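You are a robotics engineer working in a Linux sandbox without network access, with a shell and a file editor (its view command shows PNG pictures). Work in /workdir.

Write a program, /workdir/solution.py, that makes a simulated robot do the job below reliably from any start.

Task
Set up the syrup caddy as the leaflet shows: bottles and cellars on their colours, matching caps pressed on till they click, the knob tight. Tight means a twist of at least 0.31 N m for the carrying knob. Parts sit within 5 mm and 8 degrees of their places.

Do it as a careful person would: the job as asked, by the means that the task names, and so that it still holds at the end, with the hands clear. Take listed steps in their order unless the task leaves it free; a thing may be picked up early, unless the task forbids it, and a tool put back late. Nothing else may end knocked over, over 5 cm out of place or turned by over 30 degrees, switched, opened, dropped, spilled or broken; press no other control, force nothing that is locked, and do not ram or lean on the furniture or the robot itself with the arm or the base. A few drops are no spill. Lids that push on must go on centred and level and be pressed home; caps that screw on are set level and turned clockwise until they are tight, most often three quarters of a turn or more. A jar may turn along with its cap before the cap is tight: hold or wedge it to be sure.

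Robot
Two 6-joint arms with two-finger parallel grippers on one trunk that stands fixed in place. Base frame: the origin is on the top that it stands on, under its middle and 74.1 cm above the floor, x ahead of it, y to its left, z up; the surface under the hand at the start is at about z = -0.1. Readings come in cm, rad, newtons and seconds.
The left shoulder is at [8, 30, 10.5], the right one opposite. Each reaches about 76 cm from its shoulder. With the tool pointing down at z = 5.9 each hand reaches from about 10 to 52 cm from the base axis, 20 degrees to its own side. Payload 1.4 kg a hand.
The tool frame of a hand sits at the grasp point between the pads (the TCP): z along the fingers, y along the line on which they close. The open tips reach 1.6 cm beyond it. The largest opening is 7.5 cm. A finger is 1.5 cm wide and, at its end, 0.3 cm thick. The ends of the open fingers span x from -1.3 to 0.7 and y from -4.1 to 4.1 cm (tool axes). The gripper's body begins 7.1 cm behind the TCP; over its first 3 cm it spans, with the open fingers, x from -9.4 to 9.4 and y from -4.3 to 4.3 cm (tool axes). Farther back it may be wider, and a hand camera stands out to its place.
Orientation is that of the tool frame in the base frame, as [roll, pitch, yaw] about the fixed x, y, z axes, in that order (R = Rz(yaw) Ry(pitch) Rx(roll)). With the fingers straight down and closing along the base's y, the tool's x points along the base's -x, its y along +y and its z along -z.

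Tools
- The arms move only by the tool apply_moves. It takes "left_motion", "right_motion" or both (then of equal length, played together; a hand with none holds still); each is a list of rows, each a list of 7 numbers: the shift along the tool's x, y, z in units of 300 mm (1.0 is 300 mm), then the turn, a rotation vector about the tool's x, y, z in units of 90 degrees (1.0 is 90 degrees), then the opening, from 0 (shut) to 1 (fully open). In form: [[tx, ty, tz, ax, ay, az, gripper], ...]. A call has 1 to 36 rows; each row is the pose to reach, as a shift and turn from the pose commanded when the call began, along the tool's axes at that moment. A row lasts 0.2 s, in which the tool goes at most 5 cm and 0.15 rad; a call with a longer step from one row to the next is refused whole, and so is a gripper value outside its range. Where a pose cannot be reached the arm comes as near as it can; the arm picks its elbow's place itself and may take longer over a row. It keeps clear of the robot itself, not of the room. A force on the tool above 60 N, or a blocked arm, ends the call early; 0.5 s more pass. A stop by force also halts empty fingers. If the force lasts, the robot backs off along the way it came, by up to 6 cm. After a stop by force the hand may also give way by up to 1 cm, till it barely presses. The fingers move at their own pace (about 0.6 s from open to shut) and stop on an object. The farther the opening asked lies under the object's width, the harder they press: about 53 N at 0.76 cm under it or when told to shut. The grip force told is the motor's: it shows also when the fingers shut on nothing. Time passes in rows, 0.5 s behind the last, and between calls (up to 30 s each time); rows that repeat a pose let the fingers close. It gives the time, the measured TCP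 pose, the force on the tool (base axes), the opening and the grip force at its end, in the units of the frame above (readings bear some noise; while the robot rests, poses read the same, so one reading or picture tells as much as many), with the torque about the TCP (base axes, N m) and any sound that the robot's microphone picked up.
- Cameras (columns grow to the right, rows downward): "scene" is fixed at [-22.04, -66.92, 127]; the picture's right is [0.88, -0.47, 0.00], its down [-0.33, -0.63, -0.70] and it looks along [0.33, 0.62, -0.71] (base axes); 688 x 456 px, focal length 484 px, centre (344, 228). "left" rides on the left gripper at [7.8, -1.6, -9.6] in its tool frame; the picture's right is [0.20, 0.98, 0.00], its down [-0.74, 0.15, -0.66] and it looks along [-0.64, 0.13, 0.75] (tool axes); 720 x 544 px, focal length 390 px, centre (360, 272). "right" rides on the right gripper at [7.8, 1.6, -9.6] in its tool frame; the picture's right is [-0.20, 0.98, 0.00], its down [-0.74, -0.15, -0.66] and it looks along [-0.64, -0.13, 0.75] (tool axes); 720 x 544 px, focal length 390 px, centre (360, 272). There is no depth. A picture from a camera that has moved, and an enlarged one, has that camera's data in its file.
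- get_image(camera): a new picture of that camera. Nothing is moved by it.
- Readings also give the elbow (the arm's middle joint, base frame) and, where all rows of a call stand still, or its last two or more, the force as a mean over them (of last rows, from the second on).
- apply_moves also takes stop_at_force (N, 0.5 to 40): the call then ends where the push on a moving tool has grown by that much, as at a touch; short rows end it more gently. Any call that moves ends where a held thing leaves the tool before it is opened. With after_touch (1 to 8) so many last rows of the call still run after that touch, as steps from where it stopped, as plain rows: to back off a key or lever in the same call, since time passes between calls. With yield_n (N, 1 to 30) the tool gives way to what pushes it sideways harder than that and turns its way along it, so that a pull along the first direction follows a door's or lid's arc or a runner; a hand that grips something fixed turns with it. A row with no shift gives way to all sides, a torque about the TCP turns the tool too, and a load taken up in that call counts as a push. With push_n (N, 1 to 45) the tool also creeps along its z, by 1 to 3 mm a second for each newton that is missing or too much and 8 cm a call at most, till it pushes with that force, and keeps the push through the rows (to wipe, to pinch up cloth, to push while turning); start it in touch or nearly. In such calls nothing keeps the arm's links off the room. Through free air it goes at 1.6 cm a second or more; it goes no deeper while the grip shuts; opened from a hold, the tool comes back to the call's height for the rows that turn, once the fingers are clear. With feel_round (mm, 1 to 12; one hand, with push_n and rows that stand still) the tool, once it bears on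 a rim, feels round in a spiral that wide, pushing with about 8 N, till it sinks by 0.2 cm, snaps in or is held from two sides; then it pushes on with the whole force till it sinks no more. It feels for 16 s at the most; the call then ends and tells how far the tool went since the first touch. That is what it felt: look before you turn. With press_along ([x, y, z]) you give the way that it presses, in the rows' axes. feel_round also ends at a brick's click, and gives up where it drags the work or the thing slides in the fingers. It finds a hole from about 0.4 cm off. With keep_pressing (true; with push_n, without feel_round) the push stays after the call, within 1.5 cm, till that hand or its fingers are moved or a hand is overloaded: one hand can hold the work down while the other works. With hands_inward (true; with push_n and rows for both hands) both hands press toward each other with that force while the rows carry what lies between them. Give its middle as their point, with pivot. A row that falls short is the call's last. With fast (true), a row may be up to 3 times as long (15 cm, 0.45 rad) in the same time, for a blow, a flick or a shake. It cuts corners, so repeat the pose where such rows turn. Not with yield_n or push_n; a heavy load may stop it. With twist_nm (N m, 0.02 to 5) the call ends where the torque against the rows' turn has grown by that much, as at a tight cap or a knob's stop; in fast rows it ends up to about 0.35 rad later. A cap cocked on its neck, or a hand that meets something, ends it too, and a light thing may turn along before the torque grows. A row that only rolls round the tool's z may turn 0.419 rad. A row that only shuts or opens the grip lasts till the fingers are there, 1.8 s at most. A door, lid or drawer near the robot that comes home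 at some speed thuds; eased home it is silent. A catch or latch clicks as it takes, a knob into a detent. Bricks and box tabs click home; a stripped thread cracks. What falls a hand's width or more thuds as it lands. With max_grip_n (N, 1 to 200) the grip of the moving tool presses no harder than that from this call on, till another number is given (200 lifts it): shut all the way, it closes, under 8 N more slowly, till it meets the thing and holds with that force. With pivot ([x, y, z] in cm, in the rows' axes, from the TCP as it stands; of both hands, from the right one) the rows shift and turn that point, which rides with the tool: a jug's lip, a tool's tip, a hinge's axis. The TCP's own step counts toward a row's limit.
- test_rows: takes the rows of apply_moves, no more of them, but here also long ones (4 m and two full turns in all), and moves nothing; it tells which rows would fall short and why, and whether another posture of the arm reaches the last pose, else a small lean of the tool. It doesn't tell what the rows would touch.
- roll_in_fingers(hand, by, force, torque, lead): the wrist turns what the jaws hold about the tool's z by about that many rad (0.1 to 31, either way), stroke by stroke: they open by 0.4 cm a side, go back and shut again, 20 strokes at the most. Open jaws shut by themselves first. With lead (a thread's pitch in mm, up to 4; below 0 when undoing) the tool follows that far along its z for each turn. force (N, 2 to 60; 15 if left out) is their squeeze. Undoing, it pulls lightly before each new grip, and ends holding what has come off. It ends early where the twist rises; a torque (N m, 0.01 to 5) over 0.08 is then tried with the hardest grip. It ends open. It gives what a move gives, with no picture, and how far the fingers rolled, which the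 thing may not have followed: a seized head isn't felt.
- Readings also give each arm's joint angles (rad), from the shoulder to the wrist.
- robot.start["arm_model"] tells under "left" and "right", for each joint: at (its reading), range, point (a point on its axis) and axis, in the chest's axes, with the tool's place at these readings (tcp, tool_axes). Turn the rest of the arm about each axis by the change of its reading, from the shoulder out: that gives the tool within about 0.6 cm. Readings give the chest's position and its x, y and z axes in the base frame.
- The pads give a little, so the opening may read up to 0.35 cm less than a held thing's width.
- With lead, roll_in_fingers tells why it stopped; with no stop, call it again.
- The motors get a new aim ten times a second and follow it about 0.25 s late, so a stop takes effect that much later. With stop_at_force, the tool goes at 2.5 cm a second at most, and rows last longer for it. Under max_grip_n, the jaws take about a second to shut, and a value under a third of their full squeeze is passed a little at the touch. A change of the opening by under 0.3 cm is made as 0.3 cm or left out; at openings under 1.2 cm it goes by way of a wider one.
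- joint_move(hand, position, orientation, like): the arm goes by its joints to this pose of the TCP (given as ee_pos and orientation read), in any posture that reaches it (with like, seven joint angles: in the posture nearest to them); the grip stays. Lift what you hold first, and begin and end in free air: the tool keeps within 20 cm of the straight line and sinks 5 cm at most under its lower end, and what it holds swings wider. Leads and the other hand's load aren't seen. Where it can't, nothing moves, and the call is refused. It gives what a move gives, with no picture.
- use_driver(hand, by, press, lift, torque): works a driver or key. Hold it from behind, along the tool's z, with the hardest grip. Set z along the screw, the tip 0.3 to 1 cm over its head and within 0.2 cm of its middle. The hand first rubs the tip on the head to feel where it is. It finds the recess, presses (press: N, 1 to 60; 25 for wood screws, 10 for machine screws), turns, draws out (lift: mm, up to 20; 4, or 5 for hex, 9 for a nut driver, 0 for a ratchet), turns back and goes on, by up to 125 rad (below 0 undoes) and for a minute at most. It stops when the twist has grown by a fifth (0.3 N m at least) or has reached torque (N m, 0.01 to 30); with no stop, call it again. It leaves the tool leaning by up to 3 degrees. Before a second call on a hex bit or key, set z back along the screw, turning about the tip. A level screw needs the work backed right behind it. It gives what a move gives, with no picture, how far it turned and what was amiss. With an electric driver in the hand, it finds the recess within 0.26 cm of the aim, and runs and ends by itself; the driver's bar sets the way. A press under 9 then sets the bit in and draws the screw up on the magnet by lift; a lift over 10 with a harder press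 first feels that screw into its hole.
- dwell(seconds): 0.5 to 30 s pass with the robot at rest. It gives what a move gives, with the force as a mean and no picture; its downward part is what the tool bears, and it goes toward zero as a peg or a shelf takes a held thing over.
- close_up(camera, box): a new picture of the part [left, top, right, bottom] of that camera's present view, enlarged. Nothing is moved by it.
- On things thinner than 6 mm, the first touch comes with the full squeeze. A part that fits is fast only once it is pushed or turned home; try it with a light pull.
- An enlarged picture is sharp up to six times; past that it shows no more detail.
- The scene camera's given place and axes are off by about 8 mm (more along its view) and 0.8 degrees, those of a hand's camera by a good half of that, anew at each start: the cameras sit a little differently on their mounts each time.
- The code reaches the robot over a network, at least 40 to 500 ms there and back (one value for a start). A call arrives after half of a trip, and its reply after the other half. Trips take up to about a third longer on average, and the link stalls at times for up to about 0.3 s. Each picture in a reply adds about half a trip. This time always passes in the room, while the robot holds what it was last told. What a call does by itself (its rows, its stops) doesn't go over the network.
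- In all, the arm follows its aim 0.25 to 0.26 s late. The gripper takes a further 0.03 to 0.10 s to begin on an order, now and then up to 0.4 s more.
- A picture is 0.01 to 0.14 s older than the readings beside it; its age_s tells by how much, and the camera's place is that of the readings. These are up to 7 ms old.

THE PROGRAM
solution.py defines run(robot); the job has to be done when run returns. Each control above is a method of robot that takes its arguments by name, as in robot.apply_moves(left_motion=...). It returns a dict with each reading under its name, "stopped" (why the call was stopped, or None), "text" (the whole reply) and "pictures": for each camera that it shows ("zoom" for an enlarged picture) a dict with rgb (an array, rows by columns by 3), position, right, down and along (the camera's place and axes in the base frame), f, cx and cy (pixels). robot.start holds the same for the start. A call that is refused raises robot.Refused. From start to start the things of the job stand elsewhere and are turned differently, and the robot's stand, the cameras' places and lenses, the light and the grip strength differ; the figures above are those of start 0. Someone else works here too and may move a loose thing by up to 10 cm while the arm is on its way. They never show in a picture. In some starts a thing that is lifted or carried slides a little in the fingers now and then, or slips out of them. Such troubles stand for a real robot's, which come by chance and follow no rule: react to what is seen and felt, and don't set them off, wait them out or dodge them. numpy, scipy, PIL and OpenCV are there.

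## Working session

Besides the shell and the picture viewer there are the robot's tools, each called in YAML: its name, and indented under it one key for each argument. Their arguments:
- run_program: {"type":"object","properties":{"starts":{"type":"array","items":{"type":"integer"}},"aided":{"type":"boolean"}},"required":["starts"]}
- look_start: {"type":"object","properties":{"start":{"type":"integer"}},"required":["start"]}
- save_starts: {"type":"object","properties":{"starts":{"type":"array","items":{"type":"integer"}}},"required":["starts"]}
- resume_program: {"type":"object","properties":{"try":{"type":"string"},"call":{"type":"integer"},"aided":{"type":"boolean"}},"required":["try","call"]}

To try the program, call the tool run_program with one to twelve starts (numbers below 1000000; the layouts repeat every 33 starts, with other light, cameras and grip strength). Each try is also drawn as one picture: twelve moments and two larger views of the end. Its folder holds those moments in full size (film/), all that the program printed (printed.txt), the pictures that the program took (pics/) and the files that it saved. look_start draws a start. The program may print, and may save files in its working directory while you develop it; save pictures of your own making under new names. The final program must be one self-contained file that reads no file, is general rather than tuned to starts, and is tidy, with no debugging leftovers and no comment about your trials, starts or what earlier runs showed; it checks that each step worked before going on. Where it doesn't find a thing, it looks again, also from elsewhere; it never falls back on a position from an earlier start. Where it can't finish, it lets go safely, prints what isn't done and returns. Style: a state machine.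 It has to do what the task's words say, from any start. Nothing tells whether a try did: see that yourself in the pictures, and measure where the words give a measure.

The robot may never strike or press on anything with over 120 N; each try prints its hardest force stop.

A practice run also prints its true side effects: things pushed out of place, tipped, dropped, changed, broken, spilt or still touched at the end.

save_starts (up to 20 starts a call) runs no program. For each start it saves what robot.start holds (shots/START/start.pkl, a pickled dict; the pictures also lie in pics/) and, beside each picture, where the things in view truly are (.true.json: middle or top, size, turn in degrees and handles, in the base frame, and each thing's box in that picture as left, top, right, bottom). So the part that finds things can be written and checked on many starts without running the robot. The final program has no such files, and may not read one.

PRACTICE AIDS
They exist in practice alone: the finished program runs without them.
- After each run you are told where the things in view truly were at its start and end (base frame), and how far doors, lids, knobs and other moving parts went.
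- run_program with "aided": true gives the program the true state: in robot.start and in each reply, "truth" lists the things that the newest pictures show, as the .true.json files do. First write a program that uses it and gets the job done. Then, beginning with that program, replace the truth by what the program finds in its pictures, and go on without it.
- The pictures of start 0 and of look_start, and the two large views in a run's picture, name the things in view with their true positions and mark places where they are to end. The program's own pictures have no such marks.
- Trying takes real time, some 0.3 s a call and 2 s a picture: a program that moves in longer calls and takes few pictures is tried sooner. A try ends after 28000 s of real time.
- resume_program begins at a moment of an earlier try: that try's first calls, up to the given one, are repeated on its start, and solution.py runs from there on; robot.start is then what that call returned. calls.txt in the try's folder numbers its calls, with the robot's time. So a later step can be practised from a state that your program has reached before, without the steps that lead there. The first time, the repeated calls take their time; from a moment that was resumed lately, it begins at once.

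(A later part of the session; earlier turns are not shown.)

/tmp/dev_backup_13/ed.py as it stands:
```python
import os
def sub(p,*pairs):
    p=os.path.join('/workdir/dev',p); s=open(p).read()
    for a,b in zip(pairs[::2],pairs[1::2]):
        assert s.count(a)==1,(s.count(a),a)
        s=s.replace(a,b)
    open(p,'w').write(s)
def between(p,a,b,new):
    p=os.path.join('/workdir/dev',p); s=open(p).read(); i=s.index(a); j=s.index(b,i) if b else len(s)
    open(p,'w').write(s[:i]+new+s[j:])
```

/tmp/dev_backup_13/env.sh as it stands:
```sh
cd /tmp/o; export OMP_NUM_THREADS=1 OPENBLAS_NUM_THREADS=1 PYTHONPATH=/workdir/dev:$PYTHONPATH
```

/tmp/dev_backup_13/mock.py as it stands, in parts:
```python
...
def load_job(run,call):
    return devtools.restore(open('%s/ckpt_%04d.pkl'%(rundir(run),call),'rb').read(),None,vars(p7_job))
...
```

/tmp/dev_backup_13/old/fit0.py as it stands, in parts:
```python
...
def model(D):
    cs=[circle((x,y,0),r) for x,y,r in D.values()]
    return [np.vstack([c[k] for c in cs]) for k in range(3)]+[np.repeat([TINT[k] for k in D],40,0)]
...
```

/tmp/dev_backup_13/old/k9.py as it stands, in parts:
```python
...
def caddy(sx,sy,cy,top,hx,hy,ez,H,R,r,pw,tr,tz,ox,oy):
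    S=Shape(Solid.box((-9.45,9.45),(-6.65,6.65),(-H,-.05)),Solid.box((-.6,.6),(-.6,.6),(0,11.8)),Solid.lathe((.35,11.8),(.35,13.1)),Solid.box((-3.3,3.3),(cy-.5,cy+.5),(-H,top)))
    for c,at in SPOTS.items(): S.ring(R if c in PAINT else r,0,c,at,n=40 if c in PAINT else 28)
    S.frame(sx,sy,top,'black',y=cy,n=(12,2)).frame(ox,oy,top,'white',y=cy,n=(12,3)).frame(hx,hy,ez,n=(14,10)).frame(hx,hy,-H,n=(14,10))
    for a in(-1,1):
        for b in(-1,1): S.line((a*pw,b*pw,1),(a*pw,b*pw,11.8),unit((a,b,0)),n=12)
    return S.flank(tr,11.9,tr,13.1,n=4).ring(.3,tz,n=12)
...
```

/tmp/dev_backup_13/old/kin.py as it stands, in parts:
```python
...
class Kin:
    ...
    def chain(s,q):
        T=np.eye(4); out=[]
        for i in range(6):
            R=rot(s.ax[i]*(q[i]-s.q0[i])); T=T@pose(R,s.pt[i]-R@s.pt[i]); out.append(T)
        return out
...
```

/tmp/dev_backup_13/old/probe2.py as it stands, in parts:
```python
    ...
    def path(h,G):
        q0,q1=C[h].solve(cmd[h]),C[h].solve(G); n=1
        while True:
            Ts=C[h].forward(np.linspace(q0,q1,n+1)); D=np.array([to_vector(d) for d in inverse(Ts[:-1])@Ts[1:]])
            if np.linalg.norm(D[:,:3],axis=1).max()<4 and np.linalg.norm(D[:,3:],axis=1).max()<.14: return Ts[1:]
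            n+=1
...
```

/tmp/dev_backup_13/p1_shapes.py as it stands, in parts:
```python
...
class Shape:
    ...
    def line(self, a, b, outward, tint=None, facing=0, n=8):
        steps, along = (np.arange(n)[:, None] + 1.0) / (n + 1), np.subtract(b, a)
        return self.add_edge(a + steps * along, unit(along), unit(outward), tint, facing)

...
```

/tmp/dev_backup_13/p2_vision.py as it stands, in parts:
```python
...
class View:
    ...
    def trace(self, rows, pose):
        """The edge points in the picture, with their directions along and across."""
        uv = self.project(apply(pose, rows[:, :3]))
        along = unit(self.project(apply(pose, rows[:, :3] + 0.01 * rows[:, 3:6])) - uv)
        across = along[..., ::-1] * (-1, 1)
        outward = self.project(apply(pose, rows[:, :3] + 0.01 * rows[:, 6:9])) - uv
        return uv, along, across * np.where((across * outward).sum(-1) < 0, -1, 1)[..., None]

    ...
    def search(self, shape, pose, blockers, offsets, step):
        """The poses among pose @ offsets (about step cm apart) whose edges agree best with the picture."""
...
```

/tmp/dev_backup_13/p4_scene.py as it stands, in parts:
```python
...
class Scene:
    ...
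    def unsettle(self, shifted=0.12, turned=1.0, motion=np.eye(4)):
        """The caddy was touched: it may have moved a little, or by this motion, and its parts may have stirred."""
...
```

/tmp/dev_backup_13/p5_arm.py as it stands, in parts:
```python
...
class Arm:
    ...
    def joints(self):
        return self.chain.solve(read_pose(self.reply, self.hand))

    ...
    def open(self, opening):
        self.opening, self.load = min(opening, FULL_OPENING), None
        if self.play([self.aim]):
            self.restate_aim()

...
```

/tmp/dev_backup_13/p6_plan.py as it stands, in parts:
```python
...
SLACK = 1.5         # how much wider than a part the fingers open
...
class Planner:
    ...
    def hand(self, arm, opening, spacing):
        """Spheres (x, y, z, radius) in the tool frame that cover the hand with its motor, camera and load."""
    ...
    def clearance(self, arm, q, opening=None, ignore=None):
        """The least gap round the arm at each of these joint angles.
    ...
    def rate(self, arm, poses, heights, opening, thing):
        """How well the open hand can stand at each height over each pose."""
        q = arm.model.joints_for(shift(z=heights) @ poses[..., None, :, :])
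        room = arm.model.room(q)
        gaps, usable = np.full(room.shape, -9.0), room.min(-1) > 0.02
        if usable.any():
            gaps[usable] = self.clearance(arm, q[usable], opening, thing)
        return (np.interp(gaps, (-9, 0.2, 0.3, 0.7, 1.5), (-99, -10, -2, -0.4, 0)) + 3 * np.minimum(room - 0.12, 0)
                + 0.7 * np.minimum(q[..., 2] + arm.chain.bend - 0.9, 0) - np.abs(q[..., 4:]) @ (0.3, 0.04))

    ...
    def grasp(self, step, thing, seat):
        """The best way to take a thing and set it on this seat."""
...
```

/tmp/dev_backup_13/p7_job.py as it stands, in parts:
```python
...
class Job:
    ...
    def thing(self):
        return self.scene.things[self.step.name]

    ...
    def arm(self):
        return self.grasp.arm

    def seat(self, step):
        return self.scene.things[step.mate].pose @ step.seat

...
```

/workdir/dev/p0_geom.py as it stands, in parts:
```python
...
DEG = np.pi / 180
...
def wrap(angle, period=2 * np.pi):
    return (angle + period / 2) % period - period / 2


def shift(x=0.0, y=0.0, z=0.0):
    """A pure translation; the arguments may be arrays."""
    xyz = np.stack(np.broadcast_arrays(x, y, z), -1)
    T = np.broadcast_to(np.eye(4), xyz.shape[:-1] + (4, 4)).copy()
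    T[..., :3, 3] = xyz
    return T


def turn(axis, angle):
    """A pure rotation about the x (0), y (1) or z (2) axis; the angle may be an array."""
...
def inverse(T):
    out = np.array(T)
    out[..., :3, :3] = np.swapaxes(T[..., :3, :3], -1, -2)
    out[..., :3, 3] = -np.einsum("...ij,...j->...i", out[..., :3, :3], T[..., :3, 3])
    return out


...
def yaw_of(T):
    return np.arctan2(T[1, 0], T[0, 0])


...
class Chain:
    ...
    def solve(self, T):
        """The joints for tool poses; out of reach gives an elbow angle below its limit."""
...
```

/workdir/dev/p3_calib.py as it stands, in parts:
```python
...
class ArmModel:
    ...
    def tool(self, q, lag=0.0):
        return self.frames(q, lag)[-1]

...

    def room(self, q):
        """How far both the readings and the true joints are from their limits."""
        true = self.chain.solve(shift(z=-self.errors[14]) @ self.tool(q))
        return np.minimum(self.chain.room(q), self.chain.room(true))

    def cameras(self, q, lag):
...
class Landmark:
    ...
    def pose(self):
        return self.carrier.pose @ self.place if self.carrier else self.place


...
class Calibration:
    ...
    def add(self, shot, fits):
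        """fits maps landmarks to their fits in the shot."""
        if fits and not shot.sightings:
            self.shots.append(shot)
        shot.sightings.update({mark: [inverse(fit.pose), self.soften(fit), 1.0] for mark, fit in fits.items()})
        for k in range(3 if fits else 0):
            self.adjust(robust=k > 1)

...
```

```bash
cd /workdir/dev; python - <<'E'
from ed import sub,between
sub('p3_calib.py','''    def room(self, q):
        """How far both the readings and the true joints are from their limits."""
        true = self.chain.solve(shift(z=-self.errors[14]) @ self.tool(q))
        return np.minimum(self.chain.room(q), self.chain.room(true))
''','''    def read_and_true(self, q):
        return np.array([q, self.chain.solve(shift(z=-self.errors[14]) @ self.tool(q))])

    def room(self, q):
        """How far both the readings and the true joints are from their limits."""
        return self.chain.room(self.read_and_true(q)).min(0)
''')
sub('p6_plan.py','''        room = arm.model.room(q)
        gaps, usable''','''        joints = arm.model.read_and_true(q)
        room, fold = arm.chain.room(joints).min(0), joints[..., 2].min(0) + arm.chain.bend
        gaps, usable''','''                + 0.7 * np.minimum(q[..., 2] + arm.chain.bend - 0.9, 0) - np.abs(q[..., 4:]) @ (0.3, 0.04))''',
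'''                + np.interp(fold, (0.22, 0.3, 0.42, 0.9), (-1.5, -0.85, -0.34, 0)) - np.abs(q[..., 4:]) @ (0.3, 0.04))''')
E
. /workdir/dev/env.sh; cat > a13.py <<'E'
from mock import *
import re,os
for d in sorted(glob.glob('/workdir/runs/060_*')+glob.glob('/workdir/runs/059_*')+glob.glob('/workdir/runs/063_*')):
    if not os.path.exists(d+'/trace.txt'): continue
    call=int(re.search(r'\[(\d+)\|[^\n]*===== pick sign',open(d+'/trace.txt').read()).group(1)); b=os.path.basename(d)
    o=[]
    for a in range(-180,180,20):
        job,label=load_job('%s:%s'%(b[:3],b[9:]),call); P=job.scene.caddy.pose
        c=shift(*P[:3,3]); job.scene.unsettle(motion=c@turn(2,a*DEG-yaw_of(P)-np.pi/2)@inverse(c))
        g=job.planner.grasp(job.step,job.thing,job.seat(job.step)); o.append('%s%4.1f'%(g.arm.hand[0] if g.arm else '-',min(-g.score,99)))
    print('%2d'%(int(b[9:])%33),P[:2,3].round(),'%4d'%(wrap(yaw_of(P)+np.pi/2)/DEG),job.thing.pose[:2,3].round(),*o,flush=True)
E
cat > a14.py <<'E'
from mock import *
import re,os
for d in sorted(glob.glob('/workdir/runs/060_*')+glob.glob('/workdir/runs/059_*')+glob.glob('/workdir/runs/063_*')):
    if not os.path.exists(d+'/trace.txt'): continue
    txt=open(d+'/trace.txt').read(); b=os.path.basename(d); run='%s:%s'%(b[:3],b[9:]); done=set()
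    for m in re.finditer(r'\[(\d+)\|[^\n]*===== pick ([a-z ]+)\n[^=]*?\[(\d+)\|[^\n]*===== line_up',txt):
        if m.group(2) in done: continue
        done.add(m.group(2))
        job,label=load_job(run,int(m.group(3))); g=job.grasp
        if label!='line_up': continue
        def info(job,g):
            q=g.arm.line(job.seat(job.step)@g.setting,job.step.mouth+1,g.slide); return g.arm.model.read_and_true(q)[...,2].min()+g.arm.chain.bend,job.planner.clearance(g.arm,q,g.width+SLACK,job.thing).min()
        f,gap=info(job,g)
        if f<.42:
            job,label=load_job(run,int(m.group(1))); n=job.planner.grasp(job.step,job.thing,job.seat(job.step))
            print(run,m.group(2),'\n    ',g.note,'fold %.2f gap %.2f'%(f,gap),'\n    ',n.note,'fold %.2f gap %.2f'%info(job,n),flush=True)
E
(python a14.py > a14.txt 2>&1 &); python a13.py; sleep 20; cat a14.txt
```

```text
 1 [22.  6.]   86 [ 22. -22.] r 0.3 r 0.3 r 0.4 r 0.4 r 0.4 r 0.4 r 0.3 r 0.3 r 0.3 r 0.4 r 0.5 r 0.7 l 1.9 l 2.0 r 0.6 r 0.4 r 0.3 r 0.3
 2 [32.  7.]  101 [ 29. -23.] r 0.5 r 0.5 r 0.5 r 0.6 r 0.6 r 0.6 r 0.5 r 0.6 r 0.8 r 1.1 r 1.5 l 2.1 l 2.0 l 2.1 r 1.2 r 0.9 r 0.6 r 0.5
 4 [ 27. -11.]  -87 [ 27. -39.] r 0.5 r 0.5 r 0.5 r 0.4 r 0.4 r 0.4 r 0.4 r 0.4 r 0.4 r 0.4 r 0.5 r 0.5 r 0.5 r 0.5 r 0.5 r 0.5 r 0.4 r 0.4
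 6 [40.  6.]  174 [ 28. -23.] r 0.6 r 0.5 r 0.5 r 0.4 r 0.5 r 0.5 r 0.6 r 0.8 r 1.1 l 1.9 l 1.9 l 1.8 l 1.7 l 1.8 l 1.9 r 1.0 r 0.7 r 0.7
 7 [ 22. -11.]  -76 [ 24. -40.] r 0.5 r 0.6 r 0.6 r 0.5 r 0.5 r 0.5 r 0.5 r 0.5 r 0.5 r 0.5 r 0.5 r 0.5 r 0.5 r 0.6 r 0.6 r 0.6 r 0.5 r 0.5
 8 [38.  9.]  109 [ 32. -22.] r 0.7 r 0.6 r 0.6 r 0.5 r 0.6 r 0.6 r 0.7 r 0.9 r 1.1 l 2.1 l 2.1 l 2.0 l 1.9 l 2.0 l 2.0 r 1.2 r 0.9 r 0.7
 9 [29.  5.]    4 [ 29. -24.] r 0.5 r 0.5 r 0.5 r 0.5 r 0.5 r 0.5 r 0.5 r 0.5 r 0.5 r 0.7 r 1.0 l 3.2 l 3.2 r 1.3 r 0.9 r 0.6 r 0.5 r 0.4
12 [30.  5.]    0 [ 27. -24.] r 0.3 r 0.3 r 0.3 r 0.4 r 0.4 r 0.4 r 0.4 r 0.4 r 0.4 r 0.6 r 0.9 l 3.9 l 3.8 r 1.5 r 0.7 r 0.5 r 0.3 r 0.3
13 [32. -2.]  -12 [ 19. -31.] r 0.3 r 0.4 r 0.4 r 0.4 r 0.4 r 0.4 r 0.3 r 0.4 r 0.4 r 0.5 r 0.7 r35.9 r 1.1 r 0.5 r 0.3 r 0.3 r 0.3 r 0.3
15 [36.  6.]   10 [ 28. -25.] r 0.4 r 0.4 r 0.4 r 0.4 r 0.4 r 0.4 r 0.4 r 0.6 r 0.8 r 1.1 l 4.1 l 4.1 l 4.0 l 4.1 r 1.2 r 0.8 r 0.5 r 0.4
17 [29.  4.]  -14 [ 21. -27.] r 0.4 r 0.4 r 0.4 r 0.4 r 0.5 r 0.4 r 0.4 r 0.4 r 0.4 r 0.5 r 0.8 r 1.5 l15.7 r 1.0 r 0.7 r 0.5 r 0.4 r 0.3
18 [ 21. -23.]  -31 [ 15. -51.] r 1.2 r12.7 r 1.7 r 0.3 r 1.6 r 1.1 r 0.3 r 0.3 r 0.4 r 0.4 r 0.3 r 0.3 r 0.3 r 0.3 r 0.3 r 0.3 r 0.6 r14.3
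 0 [24.  1.]  115 [ 26. -30.] r 0.4 r 0.4 r 0.5 r 0.5 r 0.5 r 0.5 r 0.5 r 0.5 r 0.5 r 0.5 r 0.6 r 0.9 r17.8 r 0.7 r 0.5 r 0.4 r 0.4 r 0.4
 3 [33. -1.]  175 [ 19. -29.] r 0.6 r 0.6 r 0.6 r 0.5 r 0.5 r 0.5 r 0.5 r 0.5 r 0.5 r 0.7 r 0.9 r45.5 r 1.8 r 0.8 r 0.6 r 0.5 r 0.5 r 0.5
 5 [16.  6.]  -83 [ 28. -19.] r 0.5 r 0.4 r 0.4 r 0.4 r 0.5 r 0.4 r 0.4 r 0.4 r 0.4 r 0.4 r 0.5 r 0.5 r 0.6 l 1.0 r 0.5 l 1.1 l 1.0 r 0.9
 9 [29.  5.]    4 [ 29. -24.] r 0.4 r 0.4 r 0.4 r 0.4 r 0.4 r 0.4 r 0.4 r 0.4 r 0.4 r 0.6 r 0.8 r 2.9 l 3.2 r 1.2 r 0.7 r 0.5 r 0.4 r 0.3
10 [26.  4.]  -80 [ 26. -25.] r 0.4 r 0.4 r 0.4 r 0.5 r 0.5 r 0.5 r 0.4 r 0.4 r 0.4 r 0.5 r 0.6 r 0.9 l 2.8 r 0.8 r 0.6 r 0.4 r 0.4 r 0.3
11 [29.  7.]    0 [ 28. -25.] r 0.4 r 0.5 r 0.5 r 0.5 r 0.5 r 0.4 r 0.4 r 0.4 r 0.6 r 0.9 r 1.4 l 3.4 l 3.3 l 3.4 r 1.2 r 0.8 r 0.6 r 0.4
12 [30.  5.]    0 [ 27. -24.] r 0.3 r 0.3 r 0.4 r 0.4 r 0.4 r 0.4 r 0.4 r 0.3 r 0.4 r 0.6 r 0.9 l 3.4 l 3.4 r 1.4 r 0.7 r 0.5 r 0.3 r 0.3
14 [43. -1.] -173 [ 25. -29.] r 0.4 r 0.4 r 0.5 r 0.5 r 0.5 r 0.5 r 0.6 r 0.7 r 1.0 r 2.3 l15.1 l15.0 l14.9 r 1.7 r 1.0 r 0.7 r 0.5 r 0.4
16 [26.  7.]   96 [ 33. -24.] r 0.5 r 0.5 r 0.5 r 0.6 r 0.6 r 0.6 r 0.5 r 0.5 r 0.6 r 0.8 r 1.1 r 2.5 l 3.4 l 3.5 r 1.1 r 0.8 r 0.6 r 0.5
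18 [ 20. -23.]  -32 [ 15. -51.] r 2.6 r14.6 r 2.5 r 0.3 r 2.0 r 1.2 r 0.3 r 0.4 r 0.4 r 0.4 r 0.4 r 0.4 r 0.4 r 0.3 r 0.3 r 0.3 r 0.6 r14.8
19 [37. -1.]  -91 [ 24. -30.] r 0.4 r 0.4 r 0.4 r 0.5 r 0.4 r 0.4 r 0.4 r 0.4 r 0.6 r 0.8 r 1.2 l14.9 r 2.9 r 0.9 r 0.6 r 0.4 r 0.3 r 0.4
25 [39.  3.]    7 [ 25. -26.] r 0.4 r 0.4 r 0.4 r 0.4 r 0.4 r 0.3 r 0.4 r 0.5 r 0.8 r 1.3 l12.8 l12.7 l12.6 r 2.8 r 1.0 r 0.7 r 0.5 r 0.4
25 [39.  2.]    5 [ 25. -26.] r 0.3 r 0.3 r 0.4 r 0.4 r 0.4 r 0.4 r 0.4 r 0.5 r 0.8 r 1.2 l13.2 l13.1 l13.1 r 2.3 r 0.9 r 0.6 r 0.4 r 0.3
059:233 sign 
     right rank 0 score -1.15 tilt 24 take -0.19 set -0.71 slide 0.0 fold 0.42 gap 0.89 
     right rank 0 score -1.15 tilt 24 take -0.19 set -0.72 slide 0.0 fold 0.42 gap 0.86
059:237 yellow bottle 
     left rank 0 score -0.47 tilt 12 take -0.01 set -0.42 slide 0.0 fold 0.39 gap 1.19 
     left rank 0 score -0.51 tilt 16 take -0.01 set -0.40 slide 0.0 fold 0.63 gap 0.81
059:239 knob 
     right rank 0 score -1.15 tilt 32 take -0.32 set -0.44 slide 0.0 fold 0.40 gap 1.64 
     right rank 0 score -1.27 tilt 32 take -0.32 set -0.56 slide 0.0 fold 0.40 gap 1.64
059:246 sign 
     right rank 1 score -1.93 tilt 36 take -0.26 set -0.71 slide 0.0 fold 0.36 gap 0.79 
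     right rank 1 score -2.03 tilt 36 take -0.26 set -0.81 slide 0.0 fold 0.37 gap 0.79
060:278 white cellar 
     right rank 1 score -2.80 tilt 20 take -0.01 set -2.12 slide 0.0 fold 0.31 gap 0.55 
     right rank 1 score -2.80 tilt 20 take -0.01 set -2.12 slide 0.0 fold 0.29 gap 0.54
060:278 blue cap 
     left rank 0 score -1.30 tilt 24 take -0.38 set -0.66 slide 0.0 fold 0.25 gap 0.86 
     left rank 0 score -1.56 tilt 36 take -0.45 set -0.64 slide 0.0 fold 0.64 gap 0.95
060:278 yellow cap 
     left rank 0 score -2.04 tilt 28 take -0.58 set -1.13 slide 0.0 fold 0.12 gap 0.72 
     left rank 1 score -3.04 tilt 32 take -0.42 set -1.72 slide 0.0 fold 0.47 gap 0.58
060:283 blue bottle 
     left rank 0 score -1.80 tilt 20 take -0.13 set -1.49 slide 0.0 fold 0.30 gap 0.52 
     left rank 0 score -1.81 tilt 20 take -0.13 set -1.50 slide 0.0 fold 0.30 gap 0.52
063:25 long spacer 
     right rank 0 score -0.76 tilt 24 take -0.22 set -0.29 slide 0.0 fold 0.40 gap 0.93 
     right rank 0 score -0.97 tilt 24 take -0.22 set -0.49 slide 0.0 fold 0.39 gap 0.93
063:25 green bottle 
     left rank 1 score -1.64 tilt 20 take -0.01 set -0.95 slide 0.0 fold 0.22 gap 0.90 
     left rank 0 score -1.68 tilt 20 take -0.01 set -1.49 slide 0.0 fold 0.54 gap 0.50
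063:25 sign 
     right rank 1 score -1.90 tilt 36 take -0.25 set -0.68 slide 0.0 fold 0.36 gap 0.73 
     right rank 1 score -2.08 tilt 36 take -0.25 set -0.86 slide 0.0 fold 0.35 gap 0.73
063:58 long spacer 
     right rank 0 score -0.77 tilt 24 take -0.23 set -0.29 slide 0.0 fold 0.39 gap 0.93 
     right rank 0 score -0.99 tilt 28 take -0.35 set -0.32 slide 0.0 fold 0.60 gap 0.98
063:58 sign 
     right rank 0 score -1.27 tilt 32 take -0.23 set -0.64 slide 0.0 fold 0.36 gap 0.75 
     right rank 0 score -1.43 tilt 32 take -0.23 set -0.81 slide 0.0 fold 0.37 gap 0.76
```

```bash
cd /workdir/dev; ls -la; wc -l p*.py; cat build.py
```

```text
total 296
drwxr-xr-x 3 agent agent  4096 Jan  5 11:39 .
drwxr-xr-x 8 agent agent  4096 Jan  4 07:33 ..
-rw-r--r-- 1 agent agent  1558 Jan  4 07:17 build.py
-rw-r--r-- 1 agent agent   321 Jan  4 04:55 common.py
-rw-r--r-- 1 agent agent  4877 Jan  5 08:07 devtools.py
-rw-r--r-- 1 agent agent   387 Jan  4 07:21 ed.py
-rw-r--r-- 1 agent agent    95 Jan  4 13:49 env.sh
-rw-r--r-- 1 agent agent   803 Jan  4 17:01 judge.py
-rw-r--r-- 1 agent agent  3240 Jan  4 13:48 mock.py
-rw-r--r-- 1 agent agent   705 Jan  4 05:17 mont.py
drwxr-xr-x 2 agent agent  4096 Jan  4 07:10 old
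-rw-r--r-- 1 agent agent  7896 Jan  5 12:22 p0_geom.py
-rw-r--r-- 1 agent agent 15347 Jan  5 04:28 p1_shapes.py
-rw-r--r-- 1 agent agent  9512 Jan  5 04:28 p2_vision.py
-rw-r--r-- 1 agent agent 10920 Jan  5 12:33 p3_calib.py
-rw-r--r-- 1 agent agent 26093 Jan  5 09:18 p4_scene.py
-rw-r--r-- 1 agent agent  6890 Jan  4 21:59 p5_arm.py
-rw-r--r-- 1 agent agent 29317 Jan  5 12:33 p6_plan.py
-rw-r--r-- 1 agent agent 29741 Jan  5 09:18 p7_job.py
-rw-r--r-- 1 agent agent  2546 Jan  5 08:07 replay.py
-rw-r--r-- 1 agent agent   465 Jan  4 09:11 rt.py
-rw-r--r-- 1 agent agent  4802 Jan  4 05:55 shapecal.py
-rw-r--r-- 1 agent agent   375 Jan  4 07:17 show.py
-rw-r--r-- 1 agent agent  1121 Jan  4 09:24 summ.py
-rw-r--r-- 1 agent agent   502 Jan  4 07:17 t1.py
-rw-r--r-- 1 agent agent   803 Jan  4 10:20 t10.py
-rw-r--r-- 1 agent agent   642 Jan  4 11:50 t11.py
-rw-r--r-- 1 agent agent  1802 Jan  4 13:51 t2.py
-rw-r--r-- 1 agent agent  1723 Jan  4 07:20 t3.py
-rw-r--r-- 1 agent agent  2042 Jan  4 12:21 t4.py
-rw-r--r-- 1 agent agent  1090 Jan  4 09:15 t5.py
-rw-r--r-- 1 agent agent   620 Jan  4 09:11 t6.py
-rw-r--r-- 1 agent agent   587 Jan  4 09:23 t7.py
-rw-r--r-- 1 agent agent   377 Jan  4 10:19 t8.py
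-rw-r--r-- 1 agent agent   728 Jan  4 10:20 t9.py
-rwxr-xr-x 1 agent agent   373 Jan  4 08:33 tr.sh
-rw-r--r-- 1 agent agent  1246 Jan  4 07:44 x1.py
-rw-r--r-- 1 agent agent  1465 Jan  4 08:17 x2.py
-rw-r--r-- 1 agent agent  1449 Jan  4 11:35 x3.py
-rw-r--r-- 1 agent agent  1061 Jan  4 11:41 x4.py
-rw-r--r-- 1 agent agent  1092 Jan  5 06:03 x_drop.py
-rw-r--r-- 1 agent agent   805 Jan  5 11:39 x_reach.py
-rw-r--r-- 1 agent agent  1001 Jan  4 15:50 x_topple.py
   197 p0_geom.py
   293 p1_shapes.py
   175 p2_vision.py
   217 p3_calib.py
   443 p4_scene.py
   140 p5_arm.py
   468 p6_plan.py
   574 p7_job.py
  2507 total
"""build.py [final | dev [resume RUN CALL] [extra.py]]"""
import sys,glob,re,base64,zlib,os
os.chdir(os.path.dirname(os.path.abspath(__file__)))
args=sys.argv[1:]; final=args[:1]==['final']
out=[]
for f in sorted(glob.glob('p[0-9]_*.py')):
    lines=[l for l in open(f).read().split('\n') if not re.match(r'from p\d_\w+ import',l)]
    if final: lines=[l for l in lines if not l.rstrip().endswith('# DEV')]
    out.append('\n'.join(lines).strip('\n'))
src='\n\n\n'.join(out)+'\n'
if not final:
    src+='\n'+open('devtools.py').read()+'\nCKPT=None\n'
    if 'resume' in args:
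        k=args.index('resume'); a,_,b=args[k+1].partition(':'); run=glob.glob('../runs/%03d_start%s'%(int(a),b or '*'))[0]
        src+='CKPT=%r\n'%base64.b64encode(zlib.compress(open('%s/ckpt_%04d.pkl'%(run,int(args[k+2])),'rb').read()))
        print('try',os.path.basename(run),'call',args[k+2])
    src+='''
STOP=%r
def experiment(job,label): job.work(getattr(job,label))
def run(robot):
    robot=Counting(robot)
    if CKPT: job,label=restore(zlib.decompress(base64.b64decode(CKPT)),robot,globals())
    else:
        pickle.dump({k:v for k,v in robot.start.items()},open('start.pkl','wb')); job,label=Job(robot),'begin'
    try: experiment(job,label)
    except Exception:
        import traceback; trace(traceback.format_exc()); raise
'''%next((a[5:] for a in args if a.startswith('stop=')),'-')
    for a in args:
        if a.endswith('.py'): src+=open(a).read()
compile(src,'solution.py','exec')
open('../solution.py','w').write(src); print(len(src.split('\n')),'lines')
```

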